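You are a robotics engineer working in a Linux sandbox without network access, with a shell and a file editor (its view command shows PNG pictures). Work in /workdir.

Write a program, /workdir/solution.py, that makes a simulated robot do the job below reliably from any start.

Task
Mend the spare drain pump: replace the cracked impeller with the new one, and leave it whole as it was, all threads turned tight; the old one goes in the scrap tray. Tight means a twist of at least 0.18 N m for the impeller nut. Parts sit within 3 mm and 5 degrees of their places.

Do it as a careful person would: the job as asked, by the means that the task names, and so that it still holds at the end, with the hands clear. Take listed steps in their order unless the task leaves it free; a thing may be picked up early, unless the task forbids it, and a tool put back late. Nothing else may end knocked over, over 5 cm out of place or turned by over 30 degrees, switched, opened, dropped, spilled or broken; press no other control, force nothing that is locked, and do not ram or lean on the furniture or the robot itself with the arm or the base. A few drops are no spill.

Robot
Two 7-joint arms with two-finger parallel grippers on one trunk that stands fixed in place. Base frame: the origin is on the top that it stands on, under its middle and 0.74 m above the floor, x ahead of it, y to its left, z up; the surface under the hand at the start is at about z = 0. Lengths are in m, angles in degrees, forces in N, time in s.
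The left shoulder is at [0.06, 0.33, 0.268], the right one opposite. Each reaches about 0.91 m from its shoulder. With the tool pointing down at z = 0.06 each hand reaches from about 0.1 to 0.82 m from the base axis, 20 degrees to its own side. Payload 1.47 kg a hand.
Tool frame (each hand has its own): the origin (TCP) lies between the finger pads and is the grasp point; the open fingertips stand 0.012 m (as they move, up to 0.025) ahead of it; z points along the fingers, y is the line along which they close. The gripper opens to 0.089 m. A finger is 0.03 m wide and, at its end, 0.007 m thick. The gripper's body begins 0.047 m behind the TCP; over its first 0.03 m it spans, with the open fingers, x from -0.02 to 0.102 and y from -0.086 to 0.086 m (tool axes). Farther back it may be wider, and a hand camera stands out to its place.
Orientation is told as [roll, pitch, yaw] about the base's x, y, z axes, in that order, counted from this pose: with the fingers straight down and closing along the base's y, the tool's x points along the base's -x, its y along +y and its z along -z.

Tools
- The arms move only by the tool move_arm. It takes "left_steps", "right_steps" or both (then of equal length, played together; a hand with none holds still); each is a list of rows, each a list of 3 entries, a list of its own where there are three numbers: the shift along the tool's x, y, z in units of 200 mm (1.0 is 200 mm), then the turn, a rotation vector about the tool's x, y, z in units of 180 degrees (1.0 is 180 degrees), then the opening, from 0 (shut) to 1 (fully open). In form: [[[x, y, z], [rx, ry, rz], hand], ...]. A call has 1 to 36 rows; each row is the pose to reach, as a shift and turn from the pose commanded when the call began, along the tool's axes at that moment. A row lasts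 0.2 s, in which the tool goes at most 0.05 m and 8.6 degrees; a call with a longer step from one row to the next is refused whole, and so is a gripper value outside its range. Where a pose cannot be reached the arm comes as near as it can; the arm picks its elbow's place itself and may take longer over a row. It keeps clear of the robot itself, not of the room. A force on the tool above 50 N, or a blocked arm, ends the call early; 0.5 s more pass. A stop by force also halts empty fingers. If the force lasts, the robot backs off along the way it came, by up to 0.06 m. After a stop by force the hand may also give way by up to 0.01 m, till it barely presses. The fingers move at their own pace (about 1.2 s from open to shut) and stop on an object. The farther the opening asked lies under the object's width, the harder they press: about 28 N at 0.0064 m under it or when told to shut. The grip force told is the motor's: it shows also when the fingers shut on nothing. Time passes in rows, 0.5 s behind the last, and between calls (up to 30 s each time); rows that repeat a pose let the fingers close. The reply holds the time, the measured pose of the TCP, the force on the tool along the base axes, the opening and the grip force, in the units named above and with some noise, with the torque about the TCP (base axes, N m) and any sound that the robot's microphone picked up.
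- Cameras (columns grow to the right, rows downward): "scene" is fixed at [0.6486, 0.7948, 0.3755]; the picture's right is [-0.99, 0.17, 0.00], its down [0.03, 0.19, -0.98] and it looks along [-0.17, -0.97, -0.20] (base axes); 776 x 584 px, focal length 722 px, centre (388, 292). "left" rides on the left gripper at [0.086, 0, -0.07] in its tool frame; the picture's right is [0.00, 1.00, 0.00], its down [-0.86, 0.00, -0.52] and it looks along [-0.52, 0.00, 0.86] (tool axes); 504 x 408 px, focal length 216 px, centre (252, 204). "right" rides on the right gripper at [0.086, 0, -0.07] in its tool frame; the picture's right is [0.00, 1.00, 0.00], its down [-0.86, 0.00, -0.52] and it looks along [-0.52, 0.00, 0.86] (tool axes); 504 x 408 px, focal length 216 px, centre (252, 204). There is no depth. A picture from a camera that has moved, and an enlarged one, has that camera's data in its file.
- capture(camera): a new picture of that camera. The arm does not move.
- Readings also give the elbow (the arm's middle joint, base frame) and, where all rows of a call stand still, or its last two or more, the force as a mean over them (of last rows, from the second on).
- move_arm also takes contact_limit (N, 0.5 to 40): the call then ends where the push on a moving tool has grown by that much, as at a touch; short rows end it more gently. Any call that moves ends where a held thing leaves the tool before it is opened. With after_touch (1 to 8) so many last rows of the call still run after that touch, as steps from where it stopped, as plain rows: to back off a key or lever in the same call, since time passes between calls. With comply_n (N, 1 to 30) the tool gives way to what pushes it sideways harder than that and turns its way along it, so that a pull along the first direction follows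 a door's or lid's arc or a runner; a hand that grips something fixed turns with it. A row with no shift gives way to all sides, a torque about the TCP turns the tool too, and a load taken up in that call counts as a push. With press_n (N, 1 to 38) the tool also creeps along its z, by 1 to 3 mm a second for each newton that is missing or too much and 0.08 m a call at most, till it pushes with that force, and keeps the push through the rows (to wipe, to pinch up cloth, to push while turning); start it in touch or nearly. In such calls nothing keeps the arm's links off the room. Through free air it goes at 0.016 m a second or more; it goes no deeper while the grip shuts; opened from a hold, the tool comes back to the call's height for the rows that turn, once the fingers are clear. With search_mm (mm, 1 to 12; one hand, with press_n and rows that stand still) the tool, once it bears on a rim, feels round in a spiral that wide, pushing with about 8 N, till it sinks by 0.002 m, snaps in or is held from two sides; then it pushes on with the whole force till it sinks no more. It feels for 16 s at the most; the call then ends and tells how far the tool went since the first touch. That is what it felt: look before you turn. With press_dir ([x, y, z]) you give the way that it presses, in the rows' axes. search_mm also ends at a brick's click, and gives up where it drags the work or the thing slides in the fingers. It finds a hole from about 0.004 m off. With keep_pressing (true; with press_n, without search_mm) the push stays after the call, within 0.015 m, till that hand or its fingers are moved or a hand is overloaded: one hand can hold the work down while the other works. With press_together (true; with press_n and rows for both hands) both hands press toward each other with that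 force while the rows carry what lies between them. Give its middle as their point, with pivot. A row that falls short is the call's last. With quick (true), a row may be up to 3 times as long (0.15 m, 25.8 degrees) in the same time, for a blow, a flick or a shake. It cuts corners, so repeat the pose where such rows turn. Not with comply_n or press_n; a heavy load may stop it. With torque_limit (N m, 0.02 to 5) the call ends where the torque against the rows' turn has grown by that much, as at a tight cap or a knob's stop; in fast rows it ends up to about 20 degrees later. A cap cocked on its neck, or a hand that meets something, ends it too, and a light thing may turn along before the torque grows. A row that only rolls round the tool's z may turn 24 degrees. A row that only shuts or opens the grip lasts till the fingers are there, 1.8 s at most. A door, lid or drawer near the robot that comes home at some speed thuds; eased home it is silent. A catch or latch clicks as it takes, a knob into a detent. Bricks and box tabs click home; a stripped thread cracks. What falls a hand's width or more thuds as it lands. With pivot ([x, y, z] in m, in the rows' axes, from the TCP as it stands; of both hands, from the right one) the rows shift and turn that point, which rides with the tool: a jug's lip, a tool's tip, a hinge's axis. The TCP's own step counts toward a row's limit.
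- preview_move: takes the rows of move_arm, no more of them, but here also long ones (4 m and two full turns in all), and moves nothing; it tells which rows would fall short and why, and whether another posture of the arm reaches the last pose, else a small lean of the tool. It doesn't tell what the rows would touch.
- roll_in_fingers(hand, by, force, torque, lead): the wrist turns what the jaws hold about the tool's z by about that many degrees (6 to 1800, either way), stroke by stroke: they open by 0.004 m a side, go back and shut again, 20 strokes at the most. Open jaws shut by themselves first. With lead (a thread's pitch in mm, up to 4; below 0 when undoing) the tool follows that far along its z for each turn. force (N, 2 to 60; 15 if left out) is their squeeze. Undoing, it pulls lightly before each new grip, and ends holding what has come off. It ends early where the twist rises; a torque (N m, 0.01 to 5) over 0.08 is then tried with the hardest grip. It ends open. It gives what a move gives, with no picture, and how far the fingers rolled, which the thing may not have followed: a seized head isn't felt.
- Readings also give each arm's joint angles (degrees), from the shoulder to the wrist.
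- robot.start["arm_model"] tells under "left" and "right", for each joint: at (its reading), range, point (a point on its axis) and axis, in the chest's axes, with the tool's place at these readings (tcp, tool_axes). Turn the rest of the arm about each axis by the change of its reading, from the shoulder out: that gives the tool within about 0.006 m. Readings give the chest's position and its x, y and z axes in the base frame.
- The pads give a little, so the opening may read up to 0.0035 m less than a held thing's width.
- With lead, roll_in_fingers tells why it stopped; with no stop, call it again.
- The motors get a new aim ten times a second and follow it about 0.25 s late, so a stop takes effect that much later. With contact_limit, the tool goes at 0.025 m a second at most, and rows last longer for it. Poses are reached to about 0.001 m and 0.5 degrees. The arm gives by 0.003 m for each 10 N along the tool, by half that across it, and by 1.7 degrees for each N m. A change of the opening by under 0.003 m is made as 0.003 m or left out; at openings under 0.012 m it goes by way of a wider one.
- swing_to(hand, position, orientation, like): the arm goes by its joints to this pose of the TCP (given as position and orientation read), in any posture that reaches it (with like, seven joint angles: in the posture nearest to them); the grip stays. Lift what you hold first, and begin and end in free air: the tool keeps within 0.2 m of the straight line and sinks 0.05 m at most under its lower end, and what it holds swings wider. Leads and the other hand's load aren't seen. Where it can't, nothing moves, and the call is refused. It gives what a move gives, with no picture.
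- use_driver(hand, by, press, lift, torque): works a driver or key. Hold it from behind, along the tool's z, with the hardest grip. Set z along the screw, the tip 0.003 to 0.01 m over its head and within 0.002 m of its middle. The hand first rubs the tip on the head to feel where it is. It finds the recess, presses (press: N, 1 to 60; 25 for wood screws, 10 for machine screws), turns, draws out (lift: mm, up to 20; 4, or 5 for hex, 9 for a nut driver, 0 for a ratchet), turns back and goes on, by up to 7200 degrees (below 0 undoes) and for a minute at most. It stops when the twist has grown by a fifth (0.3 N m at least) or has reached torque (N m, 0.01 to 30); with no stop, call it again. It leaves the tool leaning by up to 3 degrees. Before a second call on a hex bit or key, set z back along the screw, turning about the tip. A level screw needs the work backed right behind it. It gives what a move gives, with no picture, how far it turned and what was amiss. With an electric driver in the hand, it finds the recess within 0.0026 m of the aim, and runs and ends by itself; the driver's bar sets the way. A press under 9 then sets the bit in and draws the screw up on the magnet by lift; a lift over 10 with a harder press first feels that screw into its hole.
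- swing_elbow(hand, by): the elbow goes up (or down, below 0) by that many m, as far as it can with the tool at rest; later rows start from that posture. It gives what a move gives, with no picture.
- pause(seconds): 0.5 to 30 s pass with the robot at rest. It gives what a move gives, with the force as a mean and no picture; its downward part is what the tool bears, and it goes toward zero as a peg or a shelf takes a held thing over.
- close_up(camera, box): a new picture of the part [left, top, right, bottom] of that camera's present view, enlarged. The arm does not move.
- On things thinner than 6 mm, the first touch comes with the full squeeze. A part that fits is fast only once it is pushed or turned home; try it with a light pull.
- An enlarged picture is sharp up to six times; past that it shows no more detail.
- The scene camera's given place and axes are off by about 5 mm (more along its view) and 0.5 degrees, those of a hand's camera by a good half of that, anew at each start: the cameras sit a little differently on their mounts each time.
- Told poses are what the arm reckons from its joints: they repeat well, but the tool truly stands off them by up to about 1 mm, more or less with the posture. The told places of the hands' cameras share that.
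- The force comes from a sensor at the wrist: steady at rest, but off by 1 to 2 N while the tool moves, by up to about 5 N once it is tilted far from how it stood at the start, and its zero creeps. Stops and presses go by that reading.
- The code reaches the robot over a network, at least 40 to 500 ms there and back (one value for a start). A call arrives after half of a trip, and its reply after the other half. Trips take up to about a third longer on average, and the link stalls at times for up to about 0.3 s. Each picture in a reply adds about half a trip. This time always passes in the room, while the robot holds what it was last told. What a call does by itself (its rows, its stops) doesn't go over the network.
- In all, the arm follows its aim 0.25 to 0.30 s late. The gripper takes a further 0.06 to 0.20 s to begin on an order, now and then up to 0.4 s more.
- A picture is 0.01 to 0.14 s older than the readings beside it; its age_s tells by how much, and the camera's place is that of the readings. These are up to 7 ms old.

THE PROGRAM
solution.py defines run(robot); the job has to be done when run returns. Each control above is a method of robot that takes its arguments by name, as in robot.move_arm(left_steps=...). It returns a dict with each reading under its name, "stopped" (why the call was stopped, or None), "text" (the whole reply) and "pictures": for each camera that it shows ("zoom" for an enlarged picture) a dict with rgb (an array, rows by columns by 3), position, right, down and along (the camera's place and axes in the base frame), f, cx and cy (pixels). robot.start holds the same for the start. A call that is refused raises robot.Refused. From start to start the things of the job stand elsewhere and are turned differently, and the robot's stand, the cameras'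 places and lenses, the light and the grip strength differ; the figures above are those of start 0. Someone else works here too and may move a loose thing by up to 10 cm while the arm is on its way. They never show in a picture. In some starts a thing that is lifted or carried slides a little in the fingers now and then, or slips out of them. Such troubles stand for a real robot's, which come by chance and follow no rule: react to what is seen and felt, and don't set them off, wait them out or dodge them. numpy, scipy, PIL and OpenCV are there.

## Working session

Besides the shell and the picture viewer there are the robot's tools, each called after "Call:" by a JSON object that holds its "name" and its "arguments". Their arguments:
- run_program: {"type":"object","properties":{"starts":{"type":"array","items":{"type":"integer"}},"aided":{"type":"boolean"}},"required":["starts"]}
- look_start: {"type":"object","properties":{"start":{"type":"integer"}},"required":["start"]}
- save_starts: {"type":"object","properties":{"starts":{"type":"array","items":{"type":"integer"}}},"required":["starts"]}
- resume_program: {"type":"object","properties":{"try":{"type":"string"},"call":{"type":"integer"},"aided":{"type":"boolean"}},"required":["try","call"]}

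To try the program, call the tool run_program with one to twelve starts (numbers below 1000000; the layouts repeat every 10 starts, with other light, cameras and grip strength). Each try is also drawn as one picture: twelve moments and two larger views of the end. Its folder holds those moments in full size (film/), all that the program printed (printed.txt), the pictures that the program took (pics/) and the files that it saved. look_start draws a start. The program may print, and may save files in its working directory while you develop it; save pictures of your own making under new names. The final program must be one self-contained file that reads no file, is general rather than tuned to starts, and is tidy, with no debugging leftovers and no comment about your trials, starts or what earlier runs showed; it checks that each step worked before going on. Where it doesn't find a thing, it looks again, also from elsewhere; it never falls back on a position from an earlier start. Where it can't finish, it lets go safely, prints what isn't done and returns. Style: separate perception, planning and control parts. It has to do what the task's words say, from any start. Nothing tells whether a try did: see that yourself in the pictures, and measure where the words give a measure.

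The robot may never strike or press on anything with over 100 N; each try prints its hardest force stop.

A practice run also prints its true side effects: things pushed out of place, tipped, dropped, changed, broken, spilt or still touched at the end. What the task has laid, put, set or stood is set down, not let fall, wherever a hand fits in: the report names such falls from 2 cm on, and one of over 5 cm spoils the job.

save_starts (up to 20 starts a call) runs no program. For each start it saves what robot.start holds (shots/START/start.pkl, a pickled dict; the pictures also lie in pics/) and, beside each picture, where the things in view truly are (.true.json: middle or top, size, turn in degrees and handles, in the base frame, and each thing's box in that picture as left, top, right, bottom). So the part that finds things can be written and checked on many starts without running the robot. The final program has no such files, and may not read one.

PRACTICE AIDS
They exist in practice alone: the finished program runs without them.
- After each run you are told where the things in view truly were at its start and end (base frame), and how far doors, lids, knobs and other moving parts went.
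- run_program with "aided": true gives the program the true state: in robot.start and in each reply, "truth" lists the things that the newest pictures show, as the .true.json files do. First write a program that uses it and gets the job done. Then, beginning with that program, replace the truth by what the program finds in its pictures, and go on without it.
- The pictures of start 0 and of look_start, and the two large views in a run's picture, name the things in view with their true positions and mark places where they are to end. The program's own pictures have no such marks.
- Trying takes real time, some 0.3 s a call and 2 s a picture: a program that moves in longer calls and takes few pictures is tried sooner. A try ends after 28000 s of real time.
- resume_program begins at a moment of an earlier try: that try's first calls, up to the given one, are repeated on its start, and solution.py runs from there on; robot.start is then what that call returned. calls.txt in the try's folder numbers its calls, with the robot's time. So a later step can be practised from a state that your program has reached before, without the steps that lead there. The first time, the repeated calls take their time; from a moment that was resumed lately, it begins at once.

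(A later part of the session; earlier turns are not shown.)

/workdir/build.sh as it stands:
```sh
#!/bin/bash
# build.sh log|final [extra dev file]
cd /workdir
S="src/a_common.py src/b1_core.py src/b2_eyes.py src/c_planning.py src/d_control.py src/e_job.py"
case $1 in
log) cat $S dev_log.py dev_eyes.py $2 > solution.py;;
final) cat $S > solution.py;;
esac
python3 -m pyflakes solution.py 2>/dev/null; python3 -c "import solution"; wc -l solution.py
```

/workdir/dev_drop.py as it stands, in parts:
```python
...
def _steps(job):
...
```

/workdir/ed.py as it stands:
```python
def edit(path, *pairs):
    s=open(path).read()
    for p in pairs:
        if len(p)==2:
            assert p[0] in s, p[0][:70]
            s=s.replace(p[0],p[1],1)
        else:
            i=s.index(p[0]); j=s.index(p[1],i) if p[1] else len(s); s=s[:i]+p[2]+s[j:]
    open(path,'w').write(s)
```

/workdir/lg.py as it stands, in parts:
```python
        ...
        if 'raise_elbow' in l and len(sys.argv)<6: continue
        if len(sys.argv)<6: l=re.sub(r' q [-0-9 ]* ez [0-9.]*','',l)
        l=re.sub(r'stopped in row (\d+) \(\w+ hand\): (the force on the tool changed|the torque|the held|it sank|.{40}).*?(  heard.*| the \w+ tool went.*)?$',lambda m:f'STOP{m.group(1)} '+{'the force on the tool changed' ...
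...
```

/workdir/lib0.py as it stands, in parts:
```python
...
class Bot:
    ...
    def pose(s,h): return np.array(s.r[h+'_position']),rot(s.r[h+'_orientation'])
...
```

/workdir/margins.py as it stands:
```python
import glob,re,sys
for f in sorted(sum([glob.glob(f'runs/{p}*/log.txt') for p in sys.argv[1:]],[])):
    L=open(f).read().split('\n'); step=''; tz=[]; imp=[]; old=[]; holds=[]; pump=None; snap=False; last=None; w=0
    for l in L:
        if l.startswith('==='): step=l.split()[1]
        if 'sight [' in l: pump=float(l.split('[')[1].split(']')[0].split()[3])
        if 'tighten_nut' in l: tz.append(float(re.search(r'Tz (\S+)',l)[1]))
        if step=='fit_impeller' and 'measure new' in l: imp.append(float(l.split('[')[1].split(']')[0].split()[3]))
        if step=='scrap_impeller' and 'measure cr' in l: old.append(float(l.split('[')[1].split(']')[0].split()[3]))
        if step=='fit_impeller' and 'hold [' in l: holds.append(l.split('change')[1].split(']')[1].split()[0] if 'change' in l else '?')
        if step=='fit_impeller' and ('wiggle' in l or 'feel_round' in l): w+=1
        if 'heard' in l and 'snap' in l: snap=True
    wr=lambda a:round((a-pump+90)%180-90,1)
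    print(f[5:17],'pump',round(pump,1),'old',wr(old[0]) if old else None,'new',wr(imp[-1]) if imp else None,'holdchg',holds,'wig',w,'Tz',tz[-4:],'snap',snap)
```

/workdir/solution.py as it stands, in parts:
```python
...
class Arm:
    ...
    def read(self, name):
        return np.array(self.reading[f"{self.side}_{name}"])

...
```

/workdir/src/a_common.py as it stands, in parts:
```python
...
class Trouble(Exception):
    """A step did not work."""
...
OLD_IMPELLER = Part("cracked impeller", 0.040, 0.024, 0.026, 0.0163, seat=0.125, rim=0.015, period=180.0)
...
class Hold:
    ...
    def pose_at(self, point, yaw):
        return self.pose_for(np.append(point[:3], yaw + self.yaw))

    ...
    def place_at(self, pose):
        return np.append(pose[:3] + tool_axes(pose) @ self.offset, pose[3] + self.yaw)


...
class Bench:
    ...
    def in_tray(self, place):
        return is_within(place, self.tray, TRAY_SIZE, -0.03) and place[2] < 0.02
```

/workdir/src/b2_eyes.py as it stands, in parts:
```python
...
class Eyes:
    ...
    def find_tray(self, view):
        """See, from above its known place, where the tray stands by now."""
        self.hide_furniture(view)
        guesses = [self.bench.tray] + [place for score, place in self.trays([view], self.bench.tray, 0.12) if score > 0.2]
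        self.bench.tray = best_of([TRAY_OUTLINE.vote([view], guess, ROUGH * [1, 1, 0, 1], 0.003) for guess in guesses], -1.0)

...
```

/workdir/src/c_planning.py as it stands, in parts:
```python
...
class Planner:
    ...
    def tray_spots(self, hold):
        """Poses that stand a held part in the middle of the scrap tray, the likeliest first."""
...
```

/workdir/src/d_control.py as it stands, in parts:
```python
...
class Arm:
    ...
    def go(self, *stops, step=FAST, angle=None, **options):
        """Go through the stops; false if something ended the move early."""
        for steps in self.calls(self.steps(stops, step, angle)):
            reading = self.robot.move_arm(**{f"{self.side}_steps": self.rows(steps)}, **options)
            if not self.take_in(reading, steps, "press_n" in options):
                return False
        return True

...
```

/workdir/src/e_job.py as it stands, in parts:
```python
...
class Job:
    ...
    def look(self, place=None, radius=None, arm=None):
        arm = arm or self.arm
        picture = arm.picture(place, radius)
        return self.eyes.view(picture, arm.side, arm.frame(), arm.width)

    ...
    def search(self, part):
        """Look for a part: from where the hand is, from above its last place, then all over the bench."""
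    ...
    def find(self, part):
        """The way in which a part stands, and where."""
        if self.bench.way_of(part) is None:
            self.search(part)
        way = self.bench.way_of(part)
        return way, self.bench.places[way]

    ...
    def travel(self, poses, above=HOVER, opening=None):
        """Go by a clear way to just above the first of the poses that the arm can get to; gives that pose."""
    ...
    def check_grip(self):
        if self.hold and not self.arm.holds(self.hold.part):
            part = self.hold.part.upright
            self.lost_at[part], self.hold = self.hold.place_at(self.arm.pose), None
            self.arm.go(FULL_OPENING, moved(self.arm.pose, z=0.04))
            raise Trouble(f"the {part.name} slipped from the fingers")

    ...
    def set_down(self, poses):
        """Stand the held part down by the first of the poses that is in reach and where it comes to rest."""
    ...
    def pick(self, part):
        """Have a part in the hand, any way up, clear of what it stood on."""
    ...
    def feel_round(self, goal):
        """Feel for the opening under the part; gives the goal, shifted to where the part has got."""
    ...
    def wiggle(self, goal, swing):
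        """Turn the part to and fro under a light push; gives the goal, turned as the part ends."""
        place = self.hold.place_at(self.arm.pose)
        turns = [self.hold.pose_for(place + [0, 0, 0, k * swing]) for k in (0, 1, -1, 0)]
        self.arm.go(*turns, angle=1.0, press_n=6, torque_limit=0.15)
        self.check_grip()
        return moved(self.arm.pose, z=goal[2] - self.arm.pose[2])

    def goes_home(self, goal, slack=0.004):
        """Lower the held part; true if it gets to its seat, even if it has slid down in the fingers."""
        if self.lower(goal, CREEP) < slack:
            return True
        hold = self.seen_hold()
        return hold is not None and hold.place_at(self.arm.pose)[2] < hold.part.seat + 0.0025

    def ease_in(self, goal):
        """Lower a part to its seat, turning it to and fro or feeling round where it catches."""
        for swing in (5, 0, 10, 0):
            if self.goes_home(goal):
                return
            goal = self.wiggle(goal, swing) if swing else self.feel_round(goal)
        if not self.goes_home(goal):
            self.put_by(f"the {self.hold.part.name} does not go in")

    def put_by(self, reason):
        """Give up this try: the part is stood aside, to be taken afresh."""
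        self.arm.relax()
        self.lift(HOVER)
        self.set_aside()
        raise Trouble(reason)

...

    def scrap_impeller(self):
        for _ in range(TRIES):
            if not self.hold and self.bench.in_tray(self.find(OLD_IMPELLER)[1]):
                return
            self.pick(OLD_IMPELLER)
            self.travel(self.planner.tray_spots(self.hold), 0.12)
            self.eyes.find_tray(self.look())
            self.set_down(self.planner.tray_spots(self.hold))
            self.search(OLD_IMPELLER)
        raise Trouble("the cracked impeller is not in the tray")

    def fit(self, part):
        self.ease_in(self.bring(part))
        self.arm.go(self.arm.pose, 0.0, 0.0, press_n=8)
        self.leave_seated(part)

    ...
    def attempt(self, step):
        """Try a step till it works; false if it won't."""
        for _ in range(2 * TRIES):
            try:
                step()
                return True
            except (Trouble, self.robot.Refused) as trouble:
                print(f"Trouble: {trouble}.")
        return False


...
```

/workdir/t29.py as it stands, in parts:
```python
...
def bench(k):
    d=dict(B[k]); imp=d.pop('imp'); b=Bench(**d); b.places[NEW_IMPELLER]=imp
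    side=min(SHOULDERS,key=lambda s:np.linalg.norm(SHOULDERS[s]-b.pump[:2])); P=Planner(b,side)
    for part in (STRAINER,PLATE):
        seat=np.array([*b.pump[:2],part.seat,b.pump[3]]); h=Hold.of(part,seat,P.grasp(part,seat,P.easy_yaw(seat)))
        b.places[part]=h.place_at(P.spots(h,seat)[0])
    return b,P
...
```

```bash
cd /workdir && python3 - <<'E'
from ed import edit
edit('src/e_job.py',
('    def ease_in(self','    def put_by','''    def ease_in(self, goal):
        """Lower a part to its seat, turning it to and fro or feeling round where it catches; it ends facing as it was meant to."""
        yaw, swings = goal[3], [5, 0, 10, 0]
        while not self.goes_home(goal):
            if not swings:
                self.put_by(f"the {self.hold.part.name} does not go in")
            swing = swings.pop(0)
            goal = self.wiggle(goal, swing) if swing else self.feel_round(goal)
        if abs(self.arm.pose[3] - yaw) > 1.5:
            self.arm.go(self.hold.pose_at(self.hold.place_at(self.arm.pose), yaw), angle=1.0, torque_limit=0.1)

'''))
E
./build.sh log; for r in 038_start103 038_start112 038_start101; do echo == $r; grep -B3 -A7 "^Trouble" runs/$r/log.txt | grep -v "grip<\|suspects" | sed -e 's/ q [-0-9 ]* ez [0-9.]*//' -e 's/true None//' -e 's/<[a-z_<]*//' | cut -c1-150; done
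```

```text
1985 solution.py
== 038_start103
117 209.3 l lift 5 p 0.131 0.0795 0.1825 o 0.1 0.0 105.8 F 0.3 0.0 0.0 Tz -0.01 w 0.0 g 9.3 | stopped in row 5 (left hand): the held thing left the to
Trouble: the cracked impeller slipped from the fingers.
      measure cracked impeller [  0.1307   0.0791   0.125  180.211 ] 0.76 
122 214.3 l travel 3 p 0.1306 0.0797 0.2252 o 0.1 0.0 105.8 F 0.3 0.0 0.1 Tz 0.0 w 0.0888 g 0.0 | 
      measure cracked impeller [  0.1306   0.0789   0.125  180.2745] 0.76 
--
      hold [ 0.0002 -0.      0.0302] 114.0 0.0 change [ 0.0002 -0.     -0.0019] -0.0 [np.float64(0.84)] 
238 405.4 l travel 16 p 0.2995 0.1502 0.2026 o -0.1 0.4 143.3 F -0.2 -0.1 0.2 Tz -0.01 w 0.0099 g 1.4 | stopped in row 4 (left hand): the held thing l
Trouble: the inlet plate slipped from the fingers.
      measure inlet plate [  0.3      0.15     0.     254.3839] 0.85 
243 411.5 l travel 10 p 0.3002 0.15 0.0923 o 0.3 -0.2 123.1 F 0.1 -0.9 0.6 Tz -0.01 w 0.0888 g 0.1 | 
      measure inlet plate [  0.2987   0.1502   0.     254.6165] 0.86 
--
      hold [0.0004 0.     0.057 ] 72.4 0.0 change [ 0.0004 -0.     -0.0013] 0.0 [np.float64(0.77)] 
271 449.8 l travel 14 p 0.3302 0.2982 0.2549 o -0.2 -0.1 173.3 F 0.0 -0.2 0.1 Tz -0.01 w 0.0117 g 1.4 | stopped in row 5 (left hand): the held thing l
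Trouble: the strainer slipped from the fingers.
      measure strainer [  0.3348   0.3086   0.     244.1688] 0.88 
276 455.6 l travel 8 p 0.334 0.3085 0.1182 o 0.0 -0.2 175.3 F 0.2 -0.1 -0.1 Tz -0.02 w 0.0888 g 0.1 | 
      measure strainer [  0.334    0.3085   0.     244.1693] 0.85 
== 038_start112
216 415.4 l lift 1 p 0.5097 0.3292 0.0722 o 0.1 0.0 -179.9 F 0.5 -0.3 0.4 Tz 0.01 w 0.0433 g 0.0 | 
      hold None [np.float64(0.28)] 
Trouble: the inlet plate slipped from the fingers.
      measure inlet plate [  0.5089   0.3295   0.     286.8526] 0.82 
223 423.2 l travel 7 p 0.5088 0.33 0.092 o -0.3 -0.2 160.1 F 0.2 -0.2 0.0 Tz 0.0 w 0.0888 g 0.0 | 
      measure inlet plate [  0.5088   0.3297   0.     286.5909] 0.81 
== 038_start101
      hold [ 0.0004 -0.      0.027 ] 74.5 0.0 change [ 0.0004  0.     -0.001 ] -0.0 [np.float64(0.92)] 
178 329.1 l travel 18 p 0.2439 0.0778 0.219 o -0.1 0.4 162.8 F 0.1 -0.5 -0.1 Tz 0.01 w 0.0 g 23.1 | stopped in row 9 (left hand): the held thing left 
Trouble: the impeller nut slipped from the fingers.
      measure impeller nut [  0.2641   0.0785   0.     237.3489] 0.79 
183 338.5 l travel 8 p 0.2634 0.0784 0.0887 o 0.1 -0.3 169.2 F 0.3 -0.3 -0.1 Tz 0.0 w 0.0885 g 0.0 | 
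      measure impeller nut [  0.2638   0.078    0.     237.3477] 0.93 
```

Call:
{"name": "run_program", "arguments": {"starts": [114,115,116,117,118,119,120,121,122,123,126,132]}}

```text
start 114: the program ran to its end; ended at 446 s after 227 calls; force stops 0; side effects: none; picture: runs/039_start114/film.png
truly, at the start (base frame, m): new impeller middle [0.003, -0.203, 0.012], turned 77.0 degrees; inlet plate middle [0.126, 0.03, 0.155], turned -90.0 degrees; pump strainer middle [0.13, 0.03, 0.168], turned -90.0 degrees; scrap tray inside top [0.205, -0.215, 0.004], turned -105.0 degrees; drain pump leaflet middle [0.433, -0.209, 0.133], turned -85.0 degrees; scrap tray middle [0.205, -0.215, 0.014], turned -105.0 degrees
truly, at the end (base frame, m): new impeller middle [0.13, 0.03, 0.137], turned -90.0 degrees; inlet plate middle [0.126, 0.03, 0.155], turned -89.0 degrees; pump strainer middle [0.13, 0.03, 0.168], turned -90.0 degrees; cracked impeller middle [0.206, -0.212, 0.016], turned -87.0 degrees; scrap tray inside top [0.205, -0.215, 0.004], turned -105.0 degrees
withdraw 227 The pump is mended.

start 115: the program ran to its end; ended at 464 s after 232 calls; force stops 0; side effects: none; picture: runs/039_start115/film.png
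truly, at the start (base frame, m): new impeller middle [0.0, -0.17, 0.012], turned 152.0 degrees; pump strainer middle [0.13, 0.08, 0.168], turned -90.0 degrees; scrap tray inside top [0.192, -0.151, 0.004], turned -102.0 degrees; drain pump leaflet middle [0.424, -0.006, 0.133], turned -83.0 degrees; scrap tray middle [0.192, -0.151, 0.014], turned -102.0 degrees
truly, at the end (base frame, m): new impeller middle [0.13, 0.081, 0.137], turned -90.0 degrees; impeller nut middle [0.13, 0.08, 0.157], turned 34.0 degrees; pump strainer middle [0.13, 0.08, 0.168], turned -89.0 degrees; cracked impeller middle [0.19, -0.15, 0.016], turned -59.0 degrees; scrap tray inside top [0.192, -0.151, 0.004], turned -102.0 degrees; drain pump leaflet middle [0.424, -0.006, 0.133], turned -83.0 degrees
withdraw 232 The pump is mended.

start 116: the program ran to its end; ended at 423 s after 228 calls; force stops 0; side effects: none; picture: runs/039_start116/film.png
truly, at the start (base frame, m): new impeller middle [0.012, -0.179, 0.012], turned 174.0 degrees; pump strainer middle [0.13, 0.08, 0.168], turned -90.0 degrees; scrap tray inside top [0.178, -0.15, 0.004], turned -123.0 degrees; drain pump leaflet middle [0.436, -0.176, 0.133], turned -99.0 degrees; scrap tray middle [0.178, -0.15, 0.014], turned -123.0 degrees
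truly, at the end (base frame, m): new impeller middle [0.13, 0.08, 0.137], turned 89.0 degrees; impeller nut middle [0.13, 0.08, 0.157], turned 34.0 degrees; pump strainer middle [0.13, 0.08, 0.168], turned -89.0 degrees; cracked impeller middle [0.179, -0.151, 0.016], turned -61.0 degrees; scrap tray inside top [0.178, -0.15, 0.004], turned -123.0 degrees
withdraw 228 The pump is mended.

start 117: the program ran to its end; ended at 437 s after 224 calls; force stops 0; side effects: none; picture: runs/039_start117/film.png
truly, at the start (base frame, m): new impeller middle [0.071, -0.195, 0.012], turned -12.0 degrees; inlet plate middle [0.126, 0.08, 0.155], turned -90.0 degrees; pump strainer middle [0.13, 0.08, 0.168], turned -90.0 degrees; scrap tray inside top [0.205, -0.183, 0.004], turned -87.0 degrees; drain pump leaflet middle [0.438, -0.146, 0.133], turned -80.0 degrees
truly, at the end (base frame, m): new impeller middle [0.13, 0.081, 0.137], turned -90.0 degrees; inlet plate middle [0.126, 0.08, 0.155], turned -89.0 degrees; pump strainer middle [0.13, 0.08, 0.168], turned -90.0 degrees; cracked impeller middle [0.205, -0.184, 0.016], turned -59.0 degrees; scrap tray inside top [0.205, -0.183, 0.004], turned -87.0 degrees
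withdraw 224 The pump is mended.

start 118: the program ran to its end; ended at 455 s after 229 calls; force stops 0; side effects: none; picture: runs/039_start118/film.png
truly, at the start (base frame, m): new impeller middle [0.08, -0.2, 0.012], turned -50.0 degrees; inlet plate middle [0.126, 0.03, 0.155], turned -90.0 degrees; pump strainer middle [0.13, 0.03, 0.168], turned -90.0 degrees; scrap tray inside top [0.257, -0.187, 0.004], turned -121.0 degrees; drain pump leaflet middle [0.476, -0.176, 0.133], turned -93.0 degrees; scrap tray middle [0.257, -0.187, 0.014], turned -121.0 degrees
truly, at the end (base frame, m): new impeller middle [0.13, 0.03, 0.137], turned 90.0 degrees; inlet plate middle [0.126, 0.03, 0.155], turned -89.0 degrees; pump strainer middle [0.13, 0.03, 0.168], turned -92.0 degrees; cracked impeller middle [0.257, -0.188, 0.016], turned -81.0 degrees; scrap tray inside top [0.257, -0.187, 0.004], turned -121.0 degrees
withdraw 229 The pump is mended.

start 119: the program ran to its end; ended at 512 s after 250 calls; force stops 0; side effects: none; picture: runs/039_start119/film.png
truly, at the start (base frame, m): new impeller middle [0.002, -0.141, 0.012], turned 121.0 degrees; pump strainer middle [0.13, 0.08, 0.168], turned -90.0 degrees; scrap tray inside top [0.16, -0.189, 0.004], turned -97.0 degrees; drain pump leaflet middle [0.409, -0.08, 0.133], turned -98.0 degrees
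truly, at the end (base frame, m): new impeller middle [0.13, 0.081, 0.137], turned -90.0 degrees; pump strainer middle [0.13, 0.08, 0.168], turned -86.0 degrees; cracked impeller middle [0.159, -0.189, 0.016], turned 27.0 degrees; scrap tray inside top [0.16, -0.189, 0.004], turned -97.0 degrees; drain pump leaflet middle [0.409, -0.08, 0.133], turned -98.0 degrees
withdraw 250 The pump is mended.

start 120: the program ran to its end; ended at 421 s after 217 calls; force stops 0; side effects: none; picture: runs/039_start120/film.png
truly, at the start (base frame, m): new impeller middle [0.531, 0.046, 0.012], turned -113.0 degrees; inlet plate middle [0.424, -0.13, 0.155], turned 90.0 degrees; pump strainer middle [0.42, -0.13, 0.168], turned 90.0 degrees; scrap tray inside top [0.374, 0.104, 0.004], turned 99.0 degrees; drain pump leaflet middle [0.177, 0.009, 0.133], turned 90.0 degrees; scrap tray middle [0.374, 0.104, 0.014], turned 99.0 degrees
truly, at the end (base frame, m): new impeller middle [0.42, -0.131, 0.137], turned -89.0 degrees; inlet plate middle [0.424, -0.131, 0.155], turned 91.0 degrees; pump strainer middle [0.42, -0.13, 0.168], turned 92.0 degrees; cracked impeller middle [0.374, 0.104, 0.016], turned 115.0 degrees; scrap tray inside top [0.374, 0.104, 0.004], turned 99.0 degrees; drain pump leaflet middle [0.177, 0.009, 0.133], turned 90.0 degrees; small green t-shirt middle [0.374, 0.634, 0.002], its own corners (two of the hem, then the upper outer ends) [[0.624, 0.497, 0.002], [0.584, 0.828, 0.002], [0.229, 0.871, 0.003], [0.291, 0.37, 0.003]], the middle of its top edge [0.173, 0.609, 0.002], 100% lying open
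withdraw 217 The pump is mended.

start 121: the program ran to its end; ended at 503 s after 246 calls; force stops 0; side effects: none; picture: runs/039_start121/film.png
truly, at the start (base frame, m): new impeller middle [0.05, -0.121, 0.012], turned -70.0 degrees; pump strainer middle [0.13, 0.08, 0.168], turned -90.0 degrees; scrap tray inside top [0.23, -0.119, 0.004], turned -82.0 degrees; drain pump leaflet middle [0.452, -0.12, 0.133], turned -97.0 degrees; scrap tray middle [0.23, -0.119, 0.014], turned -82.0 degrees
truly, at the end (base frame, m): new impeller middle [0.13, 0.08, 0.137], turned -90.0 degrees; impeller nut middle [0.13, 0.08, 0.157], turned 33.0 degrees; pump strainer middle [0.13, 0.08, 0.168], turned -92.0 degrees; cracked impeller middle [0.228, -0.117, 0.016], turned -51.0 degrees; scrap tray inside top [0.23, -0.119, 0.004], turned -82.0 degrees; scrap tray middle [0.23, -0.119, 0.014], turned -82.0 degrees
withdraw 246 The pump is mended.

start 122: the program ran to its end; ended at 460 s after 251 calls; force stops 0; side effects: none; picture: runs/039_start122/film.png
truly, at the start (base frame, m): new impeller middle [0.001, -0.127, 0.012], turned -135.0 degrees; pump strainer middle [0.13, 0.08, 0.168], turned -90.0 degrees; scrap tray inside top [0.175, -0.158, 0.004], turned -114.0 degrees; drain pump leaflet middle [0.452, -0.016, 0.133], turned -86.0 degrees
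truly, at the end (base frame, m): new impeller middle [0.13, 0.08, 0.137], turned 89.0 degrees; impeller nut middle [0.13, 0.08, 0.157], turned 34.0 degrees; pump strainer middle [0.13, 0.08, 0.168], turned -91.0 degrees; cracked impeller middle [0.176, -0.158, 0.016], turned -62.0 degrees; scrap tray inside top [0.175, -0.158, 0.004], turned -114.0 degrees
withdraw 251 The pump is mended.

start 123: the program ran to its end; ended at 589 s after 272 calls; force stops 0; side effects: none; picture: runs/039_start123/film.png
truly, at the start (base frame, m): new impeller middle [0.046, -0.228, 0.012], turned 91.0 degrees; pump strainer middle [0.13, 0.08, 0.168], turned -90.0 degrees; scrap tray inside top [0.201, -0.1, 0.004], turned -89.0 degrees; drain pump leaflet middle [0.438, -0.05, 0.133], turned -101.0 degrees; scrap tray middle [0.201, -0.1, 0.014], turned -89.0 degrees
truly, at the end (base frame, m): new impeller middle [0.13, 0.081, 0.137], turned 89.0 degrees; inlet plate middle [0.126, 0.079, 0.155], turned -89.0 degrees; pump strainer middle [0.13, 0.08, 0.168], turned -89.0 degrees; cracked impeller middle [0.201, -0.1, 0.016], turned -51.0 degrees; scrap tray inside top [0.201, -0.1, 0.004], turned -89.0 degrees; scrap tray middle [0.201, -0.1, 0.014], turned -89.0 degrees
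withdraw 272 The pump is mended.

start 126: the program ran to its end; ended at 433 s after 231 calls; force stops 0; side effects: none; picture: runs/039_start126/film.png
truly, at the start (base frame, m): new impeller middle [0.012, -0.179, 0.012], turned 174.0 degrees; pump strainer middle [0.13, 0.08, 0.168], turned -90.0 degrees; scrap tray inside top [0.178, -0.15, 0.004], turned -123.0 degrees; drain pump leaflet middle [0.436, -0.176, 0.133], turned -99.0 degrees; scrap tray middle [0.178, -0.15, 0.014], turned -123.0 degrees
truly, at the end (base frame, m): new impeller middle [0.13, 0.081, 0.137], turned 88.0 degrees; impeller nut middle [0.13, 0.08, 0.157], turned 34.0 degrees; pump strainer middle [0.13, 0.08, 0.168], turned -90.0 degrees; cracked impeller middle [0.179, -0.15, 0.016], turned -61.0 degrees; scrap tray inside top [0.178, -0.15, 0.004], turned -123.0 degrees
withdraw 231 The pump is mended.

start 132: the program ran to its end; ended at 450 s after 245 calls; force stops 0; side effects: none; picture: runs/039_start132/film.png
truly, at the start (base frame, m): new impeller middle [0.001, -0.127, 0.012], turned -135.0 degrees; pump strainer middle [0.13, 0.08, 0.168], turned -90.0 degrees; scrap tray inside top [0.175, -0.158, 0.004], turned -114.0 degrees; drain pump leaflet middle [0.452, -0.016, 0.133], turned -86.0 degrees
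truly, at the end (base frame, m): new impeller middle [0.13, 0.08, 0.137], turned 88.0 degrees; impeller nut middle [0.13, 0.08, 0.157], turned 34.0 degrees; pump strainer middle [0.13, 0.08, 0.168], turned -92.0 degrees; cracked impeller middle [0.175, -0.159, 0.016], turned -62.0 degrees; scrap tray inside top [0.175, -0.158, 0.004], turned -114.0 degrees
withdraw 245 The pump is mended.
```

View /workdir/runs/039_start119/film.png

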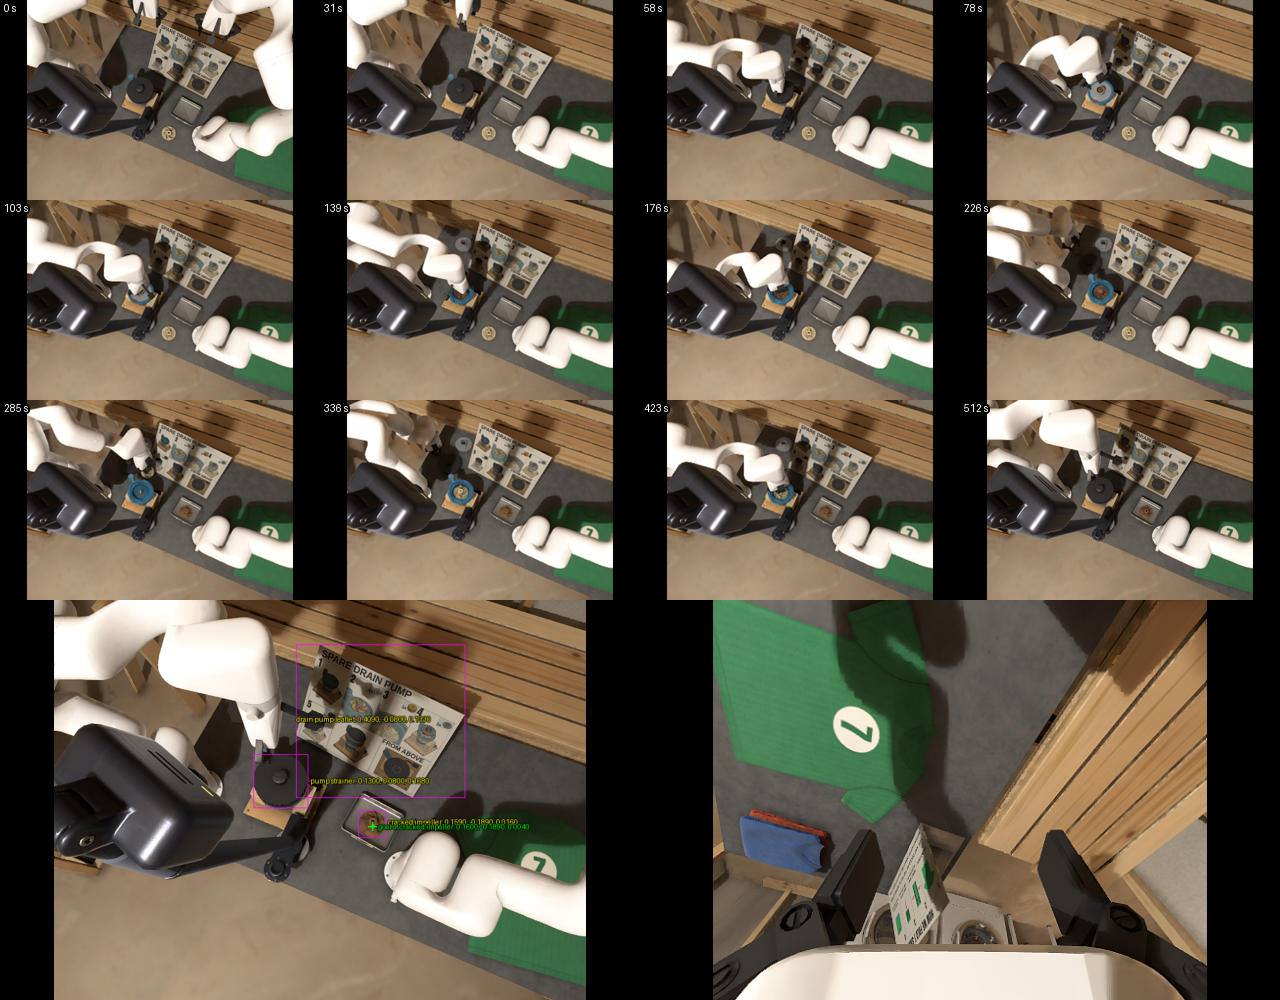

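```bash
cd /workdir && rm -rf keep/src_v3c && cp -r src keep/src_v3c; python3 margins.py 039 | sed 's/holdchg.*wig/wig/'; for r in 039_start119 039_start123; do echo == $r; sed -n '/=== fit_strainer/,/=== withdraw/p' runs/$r/log.txt | sed -e 's/ q [-0-9 ]* ez [0-9.]*//' -e 's/true None//' -e 's/<[a-z_<]*//' | cut -c1-140; done
```

```text
039_start114 pump 180.1 old 0.0 new 0.1 wig 0 Tz [0.2, 0.28] snap True
039_start115 pump 180.4 old 59.7 new -0.4 wig 0 Tz [0.34] snap True
039_start116 pump 180.1 old 0.1 new -0.9 wig 0 Tz [0.34] snap True
039_start117 pump 180.3 old 60.0 new 0.1 wig 0 Tz [0.37] snap True
039_start118 pump 180.1 old 0.3 new 0.4 wig 0 Tz [0.28, 0.17, 0.34] snap True
039_start119 pump 180.0 old 59.9 new -0.4 wig 0 Tz [0.27, 0.32] snap True
039_start120 pump 359.9 old -0.1 new 0.8 wig 0 Tz [0.4] snap True
039_start121 pump 179.9 old -60.1 new -0.3 wig 0 Tz [0.39] snap True
039_start122 pump 179.8 old -59.9 new -0.5 wig 1 Tz [0.27, 0.23, 0.28] snap True
039_start123 pump 179.9 old -59.9 new -0.4 wig 1 Tz [0.26, 0.14, 0.36] snap True
039_start126 pump 180.3 old -0.2 new -1.6 wig 0 Tz [0.25, 0.32] snap True
039_start132 pump 180.3 old 59.5 new -2.1 wig 0 Tz [0.33] snap True
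== 039_start119
=== fit_strainer call 226 t 469.9
228 475.7 l travel 18 p 0.3152 0.2561 0.1186 o -0.3 0.0 163.4 F 0.1 0.6 -0.3 Tz -0.01 w 0.0888 g 0.0 | 
229 476.9 l raise_elbow 0 p 0.3153 0.2558 0.1185 o -0.3 0.1 163.3 F 0.1 0.1 -0.4 Tz -0.01 w 0.0888 g 0.1 |  left hand out of reach, approach
      measure strainer [  0.3154   0.2551   0.     236.0689] 0.84 
231 479.6 l grip 3 p 0.3153 0.2553 0.0825 o -0.3 0.0 163.6 F 0.2 0.1 -0.2 Tz -0.01 w 0.06 g 0.1 | 
232 481.8 l grip 7 contact=5 p 0.3155 0.2549 0.0579 o -0.3 0.0 163.5 F 0.1 0.0 0.0 Tz -0.02 w 0.06 g 0.0 | 
233 483.9 l grip 1 p 0.3156 0.2548 0.0582 o 0.0 0.3 163.5 F 0.0 0.8 1.1 Tz 0.01 w 0.0393 g 26.8 | 
234 485.5 l lift 4 p 0.3161 0.2559 0.0741 o 0.3 -0.1 163.5 F 0.0 0.3 -1.4 Tz -0.01 w 0.0393 g 27.7 | 
235 486.5 l lift 1 p 0.3153 0.2556 0.0983 o 0.1 -0.1 163.5 F 0.3 0.4 -1.2 Tz -0.01 w 0.0393 g 26.8 | 
      hold [ 0.0004 -0.      0.0569] 72.5 0.0 change [ 0.0004 -0.     -0.0014] -0.0 [np.float64(0.75)] 
238 490.6 l travel 12 p 0.13 0.0802 0.2576 o 0.0 0.1 107.5 F 0.2 0.2 -0.9 Tz -0.01 w 0.0387 g 26.1 | 
      hold [-0.0001 -0.      0.0578] 72.5 0.0 change [-0.0006  0.      0.0009] 0.0 [np.float64(0.68)] 
240 492.1 l bring 1 p 0.1309 0.0798 0.2337 o 0.0 0.1 107.6 F 0.3 0.2 -1.0 Tz -0.01 w 0.0387 g 25.3 | 
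241 497.4 l lower 25 contact=4 p 0.1304 0.0797 0.2034 o -0.1 0.1 107.6 F 0.5 0.4 -0.2 Tz -0.02 w 0.0387 g 25.8 | stopped in row 23 (left han
242 499.6 l fit_strainer 7 press_n=22 p 0.1306 0.0787 0.2032 o 0.0 0.2 107.6 F -5.0 7.6 20.4 Tz -0.01 w 0.0387 g 25.4 | 
243 501.8 l fit_strainer 7 press_n=30 p 0.1305 0.0785 0.2027 o 0.0 0.5 107.6 F -1.5 9.4 28.6 Tz -0.02 w 0.0387 g 25.7 | 
244 504.0 l fit_strainer 7 press_n=38 p 0.1303 0.0788 0.2003 o -0.1 0.1 107.2 F -4.3 9.3 35.4 Tz -0.1 w 0.0393 g 27.6 |  heard: snap
245 505.0 l relax 1 p 0.1303 0.0788 0.2001 o -0.1 0.2 107.3 F 1.3 -8.8 9.4 Tz -0.26 w 0.0393 g 26.4 | 
246 506.0 l relax 1 p 0.1303 0.0788 0.2002 o -0.1 0.2 107.3 F 1.1 -8.6 9.5 Tz -0.26 w 0.0393 g 25.7 | 
247 507.0 l relax 1 p 0.1303 0.0789 0.2002 o -0.1 0.2 107.3 F 1.3 -8.6 9.6 Tz -0.26 w 0.0393 g 26.8 | 
248 509.2 l release 3 p 0.1293 0.0837 0.252 o 0.0 -0.7 107.8 F 0.0 0.5 0.0 Tz -0.02 w 0.06 g 0.0 | 
      measure strainer [  0.1303   0.0803   0.144  180.0214] 0.78 
=== withdraw call 249 t 509.2
== 039_start123
=== fit_strainer call 249 t 541.6
251 549.3 l travel 24 p 0.3285 0.3016 0.1192 o -0.3 -0.1 173.7 F 0.4 -0.6 0.0 Tz 0.0 w 0.0887 g 0.0 | 
252 550.8 l raise_elbow 0 p 0.3283 0.3011 0.1192 o -0.3 -0.1 173.5 F 0.5 -0.7 -0.2 Tz 0.01 w 0.0887 g 0.0 |  left hand out of reach, approac
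      measure strainer [  0.3312   0.2991   0.     247.449 ] 0.87 
254 554.1 l grip 3 p 0.3304 0.3003 0.0824 o -0.3 -0.2 173.6 F 0.4 -0.8 -0.2 Tz 0.0 w 0.0597 g 0.0 | 
255 556.2 l grip 6 contact=5 p 0.3304 0.2995 0.0583 o -0.3 -0.1 173.6 F 0.4 -0.7 0.0 Tz 0.0 w 0.0597 g 0.1 | 
256 558.6 l grip 1 p 0.3305 0.2994 0.0585 o -0.3 -0.1 173.6 F 0.5 -0.5 -0.1 Tz 0.01 w 0.0388 g 27.4 | 
257 560.5 l lift 4 p 0.3308 0.2988 0.0741 o 0.0 0.0 173.8 F 0.4 -0.6 -1.4 Tz 0.0 w 0.0388 g 26.9 | 
258 561.7 l lift 1 p 0.331 0.2992 0.0983 o 0.0 0.0 173.8 F 0.4 -0.7 -1.3 Tz 0.0 w 0.0388 g 27.6 | 
      hold [0.0005 0.     0.0586] 73.8 0.0 change [ 0.0005 -0.      0.0003] 0.0 [np.float64(0.79)] 
261 566.9 l travel 14 p 0.1305 0.0801 0.2595 o -0.2 0.2 106.3 F 0.4 -0.7 -1.4 Tz 0.0 w 0.0388 g 27.5 | 
      hold [-0.     -0.      0.0589] 73.8 0.0 change [-0.0006 -0.      0.0003] 0.0 [np.float64(0.69)] 
263 568.9 l bring 1 p 0.1308 0.0797 0.2351 o -0.2 0.3 106.4 F 0.4 -0.6 -1.0 Tz -0.01 w 0.0388 g 27.1 | 
264 574.6 l lower 25 contact=4 p 0.1308 0.0795 0.2041 o 0.1 -0.1 105.9 F -0.2 -0.3 0.1 Tz 0.0 w 0.0388 g 26.9 | stopped in row 24 (left hand
265 576.9 l fit_strainer 7 press_n=22 p 0.1303 0.0787 0.2033 o -0.1 -0.2 105.8 F -3.5 9.9 21.4 Tz 0.0 w 0.0388 g 27.1 | 
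266 579.3 l fit_strainer 7 press_n=30 p 0.1301 0.0798 0.2023 o 0.2 0.6 106.0 F -5.1 10.2 29.4 Tz -0.15 w 0.0388 g 27.3 |  heard: snap
267 580.7 l relax 1 p 0.1301 0.0797 0.2023 o 0.2 0.4 106.0 F 2.3 -8.7 3.6 Tz -0.26 w 0.0388 g 27.3 | 
268 581.9 l relax 1 p 0.1301 0.0797 0.2023 o 0.2 0.3 106.0 F 2.4 -7.6 4.7 Tz -0.28 w 0.0388 g 27.6 | 
269 583.3 l relax 2 p 0.1301 0.0797 0.2023 o 0.2 0.3 106.0 F 2.2 -7.5 4.7 Tz -0.27 w 0.0388 g 27.3 | 
270 585.9 l release 3 p 0.1292 0.083 0.2573 o 0.2 -0.3 106.5 F 0.5 -0.8 0.0 Tz 0.0 w 0.0604 g 0.2 | 
      measure strainer [  0.1307   0.0795   0.144  181.966 ] 0.83 
=== withdraw call 271 t 585.9
```

```bash
cd /workdir && python3 - <<'E'
import glob,re,collections
C=collections.Counter(); rest=[]
for f in sorted(glob.glob('runs/0[23]*/log.txt')):
    for l in open(f):
        if 'heard' in l and 'snap' in l:
            m=re.search(r'press_n=(\d+)',l); k=m[1] if m else l.split()[3][:25]; C[k]+=1
            if k not in('22','30'): rest.append(f[5:17]+' '+re.search(r'F \S+ \S+ \S+',l)[0]+' '+k)
print(C); print(*rest,sep='\n')
E
grep -l "has not snapped" runs/*/log.txt
```

```text
Counter({'30': 43, '22': 33, '38': 11})
023_start24/ F 0.5 9.6 34.7 38
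025_start44/ F -3.9 14.7 36.8 38
025_start50/ F -10.8 -2.7 36.4 38
028_start61/ F 0.6 14.4 37.5 38
029_start53/ F 2.6 2.2 36.2 38
034_start80/ F -10.0 -3.1 36.7 38
035_start75/ F -6.5 11.6 36.9 38
037_start100 F -9.4 -3.2 36.8 38
037_start98/ F 0.5 12.6 35.8 38
039_start119 F -4.3 9.3 35.4 38
039_start126 F 0.3 9.9 35.6 38
```

```bash
cd /workdir && python3 - <<'E'
from ed import edit
edit('src/e_job.py',
('    def scrap_impeller(self','    def fit(self','''    def is_scrapped(self):
        return self.bench.in_tray(self.find(OLD_IMPELLER)[1])

    def scrap_impeller(self):
        """If it has fallen into the tray it is taken again and laid down, unless the fingers can't get at it."""
        try:
            self.pick(OLD_IMPELLER)
        except Trouble:
            if self.is_scrapped():
                return
            raise
        self.travel(self.planner.tray_spots(self.hold), 0.12)
        self.eyes.find_tray(self.look())
        self.set_down(self.planner.tray_spots(self.hold))
        self.search(OLD_IMPELLER)
        if not self.is_scrapped():
            raise Trouble("the cracked impeller is not in the tray")

'''))
E
cat tort.sh dev_torture.py; grep -n "=== scrap_impeller" runs/039_start11[4678]/log.txt runs/039_start120/log.txt; grep -A12 "=== scrap_impeller" runs/039_start114/log.txt | cut -c1-110
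```

```text
#!/bin/bash
# tort.sh 'lambda rng: {...}'
cd /workdir; python3 - "$1" <<'PY'
import sys; open('/workdir/dev_t.py','w').write(open('/workdir/dev_torture.py').read().replace('_DROPS_',sys.argv[1]))
PY
./build.sh log dev_t.py

# ---- practice only: let parts go on their way, to exercise the recovery
DROPS = _DROPS_
_travel, _go = Job.travel, Arm.go


def _drop_travel(job, poses, above=HOVER, opening=None):
    if not hasattr(job, 'rng'):
        job.rng = np.random.default_rng(int(job.robot.start['pictures']['scene']['rgb'].sum()))
        job.todo = DROPS(job.rng); job.carries = {}
        print('!! plan', {k.name: v for k, v in job.todo.items()})
    part = job.hold and job.hold.part
    if part in job.todo and len(poses):
        job.carries[part] = job.carries.get(part, 0) + 1
        if job.carries[part] >= job.todo[part][0]:
            want = job.todo.pop(part)[1]
            def go(*stops, **kw):
                arm = job.arm; del arm.go
                steps = arm.steps(stops)
                d = np.array([np.linalg.norm(p[:2] - job.bench.pump[:2]) for p, _ in steps]); k = int(np.argmin(np.abs(d - want)))
                print(f'!! drop {part.name} d {d[k]:.2f} z {steps[k][0][2]:.2f}')
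                steps = [(p, o if i <= k else part.width + 0.03) for i, (p, o) in enumerate(steps) if i <= k or i <= k + 5 and p[2] >= steps[k][0][2] - 0.02]
                steps.append((steps[-1][0], part.width + 0.03))
                for lot in arm.calls(steps):
                    arm.take_in(job.robot.move_arm(**{f"{arm.side}_steps": arm.rows(lot)}), lot, False)
                return False
            job.arm.go = go
    return _travel(job, poses, above, opening)


Job.travel = _drop_travel
runs/039_start114/log.txt:89:=== scrap_impeller call 109 t 208.2
runs/039_start116/log.txt:90:=== scrap_impeller call 110 t 206.1
runs/039_start117/log.txt:90:=== scrap_impeller call 110 t 209.2
runs/039_start118/log.txt:88:=== scrap_impeller call 108 t 209.5
runs/039_start120/log.txt:85:=== scrap_impeller call 105 t 205.1
=== scrap_impeller call 109 t 208.2
111 212.7 l travel<approach<pick 14 p 0.1303 0.0303 0.2266 o 0.0 0.2 103.4 F -0.2 0.1 0.3 Tz -0.02 w 0.0883 g 
      measure cracked impeller [  0.1304   0.0299   0.125  180.1816] 0.73 true None
113 214.9 l grip<pick<scrap_impeller 3 p 0.1309 0.0299 0.1898 o 0.1 -0.1 103.5 F -0.1 -0.1 0.1 Tz -0.01 w 0.04
114 216.8 l grip<pick<scrap_impeller 6 contact=5 p 0.13 0.0297 0.1658 o 0.1 0.0 103.0 F -0.1 0.0 -0.1 Tz -0.02
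115 218.3 l grip<pick<scrap_impeller 1 p 0.1301 0.0298 0.1659 o 0.1 0.0 103.0 F -0.1 -0.1 0.3 Tz -0.01 w 0.026
116 220.0 l lift<pick<scrap_impeller 5 p 0.1308 0.0307 0.182 o 0.1 0.0 103.0 F 0.1 0.1 -0.2 Tz -0.03 w 0.0265 
117 220.9 l lift<pick<scrap_impeller 1 p 0.1304 0.0304 0.2058 o 0.1 -0.1 103.5 F -0.2 -0.2 -0.4 Tz -0.02 w 0.0
      hold [ 0.0002 -0.      0.0403] 77.3 0.0 change [ 0.0002 -0.     -0.0006] 0.4 [np.float64(0.66)] true Non
120 224.3 l travel<scrap_impeller<_attempt 11 p 0.2052 -0.2133 0.1651 o -0.2 0.1 104.7 F -0.3 0.0 -0.2 Tz -0.0
      tray [  0.2064  -0.212    0.     164.6491] [np.float64(0.56)]
123 226.8 l travel<set_down<scrap_impeller 6 p 0.2067 -0.2121 0.105 o -0.2 0.1 105.2 F 0.1 0.0 -0.1 Tz -0.01 w
      hold [ 0.     -0.      0.0412] 77.5 0.0 change [-0.0001  0.      0.0009] 0.2 [np.float64(0.54)] true Non
```

```bash
cd /workdir && cat > dev_t.py <<'E'

_inspect = Job.inspect


def _drop_inspect(job):
    if job.hold.part is OLD_IMPELLER and job.arm.pose[2] < 0.12 and not hasattr(job, 'dropped'):
        job.dropped = True; print('!! drop over the tray from', job.hold.place_at(job.arm.pose)[2].round(3))
        job.arm.go(0.05); job.check_grip()
    return _inspect(job)


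Job.inspect = _drop_inspect
Job.steps = lambda job, _steps=Job.steps: _steps(job)[:7]
E
./build.sh log dev_t.py
```

```text
2005 solution.py
```

Call:
{"name": "run_program", "arguments": {"starts": [114,116,119,120], "aided": true}}

```text
start 114: the program ran to its end; ended at 261 s after 146 calls; force stops 0; side effects: none; picture: runs/040_start114/film.png
truly, at the start (base frame, m): new impeller middle [0.003, -0.203, 0.012], turned 77.0 degrees; inlet plate middle [0.126, 0.03, 0.155], turned -90.0 degrees; pump strainer middle [0.13, 0.03, 0.168], turned -90.0 degrees; scrap tray inside top [0.205, -0.215, 0.004], turned -105.0 degrees; drain pump leaflet middle [0.433, -0.209, 0.133], turned -85.0 degrees; scrap tray middle [0.205, -0.215, 0.014], turned -105.0 degrees
truly, at the end (base frame, m): new impeller middle [0.003, -0.203, 0.012], turned 77.0 degrees; pump strainer middle [0.33, 0.119, 0.024], turned -51.0 degrees; cracked impeller middle [0.206, -0.212, 0.016], turned -102.0 degrees; scrap tray inside top [0.205, -0.215, 0.004], turned -105.0 degrees; drain pump leaflet middle [0.433, -0.209, 0.133], turned -85.0 degrees; scrap tray middle [0.205, -0.215, 0.014], turned -105.0 degrees
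scrap_impeller 121 !! drop over the tray from 0.064
scrap_impeller 123 Trouble: the cracked impeller slipped from the fingers.
withdraw 146 The pump is mended.

start 116: the program ran to its end; ended at 252 s after 152 calls; force stops 0; side effects: none; picture: runs/040_start116/film.png
truly, at the start (base frame, m): new impeller middle [0.012, -0.179, 0.012], turned 174.0 degrees; pump strainer middle [0.13, 0.08, 0.168], turned -90.0 degrees; scrap tray inside top [0.178, -0.15, 0.004], turned -123.0 degrees; drain pump leaflet middle [0.436, -0.176, 0.133], turned -99.0 degrees; scrap tray middle [0.178, -0.15, 0.014], turned -123.0 degrees
truly, at the end (base frame, m): new impeller middle [0.012, -0.179, 0.012], turned 174.0 degrees; impeller nut middle [0.3, 0.014, 0.008], turned -67.0 degrees; pump strainer middle [0.331, 0.165, 0.024], turned -45.0 degrees; cracked impeller middle [0.178, -0.15, 0.016], turned -46.0 degrees; scrap tray inside top [0.178, -0.15, 0.004], turned -123.0 degrees; scrap tray middle [0.178, -0.15, 0.014], turned -123.0 degrees; drain pump leaflet middle [0.436, -0.176, 0.133], turned -99.0 degrees
scrap_impeller 127 !! drop over the tray from 0.064
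scrap_impeller 129 Trouble: the cracked impeller slipped from the fingers.
withdraw 152 The pump is mended.

start 119: the program ran to its end; ended at 288 s after 150 calls; force stops 0; side effects: none; picture: runs/040_start119/film.png
truly, at the start (base frame, m): new impeller middle [0.002, -0.141, 0.012], turned 121.0 degrees; pump strainer middle [0.13, 0.08, 0.168], turned -90.0 degrees; scrap tray inside top [0.16, -0.189, 0.004], turned -97.0 degrees; drain pump leaflet middle [0.409, -0.08, 0.133], turned -98.0 degrees
truly, at the end (base frame, m): new impeller middle [0.002, -0.141, 0.012], turned 121.0 degrees; inlet plate middle [0.495, 0.236, 0.013], turned 4.0 degrees; impeller nut middle [0.361, 0.374, 0.008], turned 54.0 degrees; pump strainer middle [0.315, 0.255, 0.024], turned -32.0 degrees; cracked impeller middle [0.158, -0.188, 0.016], turned -19.0 degrees; scrap tray inside top [0.16, -0.189, 0.004], turned -97.0 degrees; scrap tray middle [0.16, -0.189, 0.014], turned -97.0 degrees; drain pump leaflet middle [0.409, -0.08, 0.133], turned -98.0 degrees
scrap_impeller 125 !! drop over the tray from 0.064
scrap_impeller 127 Trouble: the cracked impeller slipped from the fingers.
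withdraw 150 The pump is mended.

start 120: the program ran to its end; ended at 254 s after 145 calls; force stops 0; side effects: none; picture: runs/040_start120/film.png
truly, at the start (base frame, m): new impeller middle [0.531, 0.046, 0.012], turned -113.0 degrees; inlet plate middle [0.424, -0.13, 0.155], turned 90.0 degrees; pump strainer middle [0.42, -0.13, 0.168], turned 90.0 degrees; scrap tray inside top [0.374, 0.104, 0.004], turned 99.0 degrees; drain pump leaflet middle [0.177, 0.009, 0.133], turned 90.0 degrees; scrap tray middle [0.374, 0.104, 0.014], turned 99.0 degrees
truly, at the end (base frame, m): new impeller middle [0.531, 0.046, 0.012], turned -113.0 degrees; inlet plate middle [0.573, -0.408, 0.013], turned 53.0 degrees; impeller nut middle [0.585, -0.135, 0.008], turned 65.0 degrees; pump strainer middle [0.418, -0.345, 0.024], turned 58.0 degrees; cracked impeller middle [0.374, 0.103, 0.016], turned 110.0 degrees; scrap tray inside top [0.374, 0.104, 0.004], turned 99.0 degrees; drain pump leaflet middle [0.177, 0.009, 0.133], turned 90.0 degrees; scrap tray middle [0.374, 0.104, 0.014], turned 99.0 degrees; small green t-shirt middle [0.374, 0.634, 0.002], its own corners (two of the hem, then the upper outer ends) [[0.624, 0.497, 0.002], [0.584, 0.828, 0.002], [0.229, 0.871, 0.003], [0.291, 0.37, 0.003]], the middle of its top edge [0.173, 0.609, 0.002], 100% lying open
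scrap_impeller 120 !! drop over the tray from 0.064
scrap_impeller 122 Trouble: the cracked impeller slipped from the fingers.
withdraw 145 The pump is mended.
```

```bash
cd /workdir && python3 - <<'E'
from ed import edit
edit('src/e_job.py',
('''        """Try a step till it works; false if it won't."""''','''        """Try a step till it works; false if it won't. No fault may keep the hand from letting go at the end."""'''),
('except (Trouble, self.robot.Refused) as trouble:','except Exception as trouble:'))
E
./build.sh final; python3 - <<'E'
import ast,re,collections
s=open('/workdir/solution.py').read(); t=ast.parse(s)
names=collections.Counter(re.findall(r'[A-Za-z_]\w*',s))
defs=set()
for n in ast.walk(t):
    if isinstance(n,(ast.FunctionDef,ast.ClassDef)): defs.add(n.name)
    if isinstance(n,ast.Name) and isinstance(n.ctx,ast.Store): defs.add(n.id)
    if isinstance(n,ast.alias): defs.add(n.asname or n.name)
print('once only:',[d for d in defs if names[d]<2])
L=s.split('\n'); print('long lines',[(i+1,len(l)) for i,l in enumerate(L) if len(l)>140])
print([ (i+1,l.strip()[:90]) for i,l in enumerate(L) if re.search(r'print\(|open\(|truth|pickle|TODO|start\d|trial|debug',l)])
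E
```

```text
1857 solution.py
once only: ['run']
long lines [(565, 142), (567, 163), (568, 147), (569, 144), (572, 152), (666, 141), (1000, 146), (1091, 141)]
[(1847, 'print(f"Trouble: {trouble}.")'), (1857, 'print("Not done: " + "; ".join(name for name, _ in steps) + "." if steps else "The pump is')]
```

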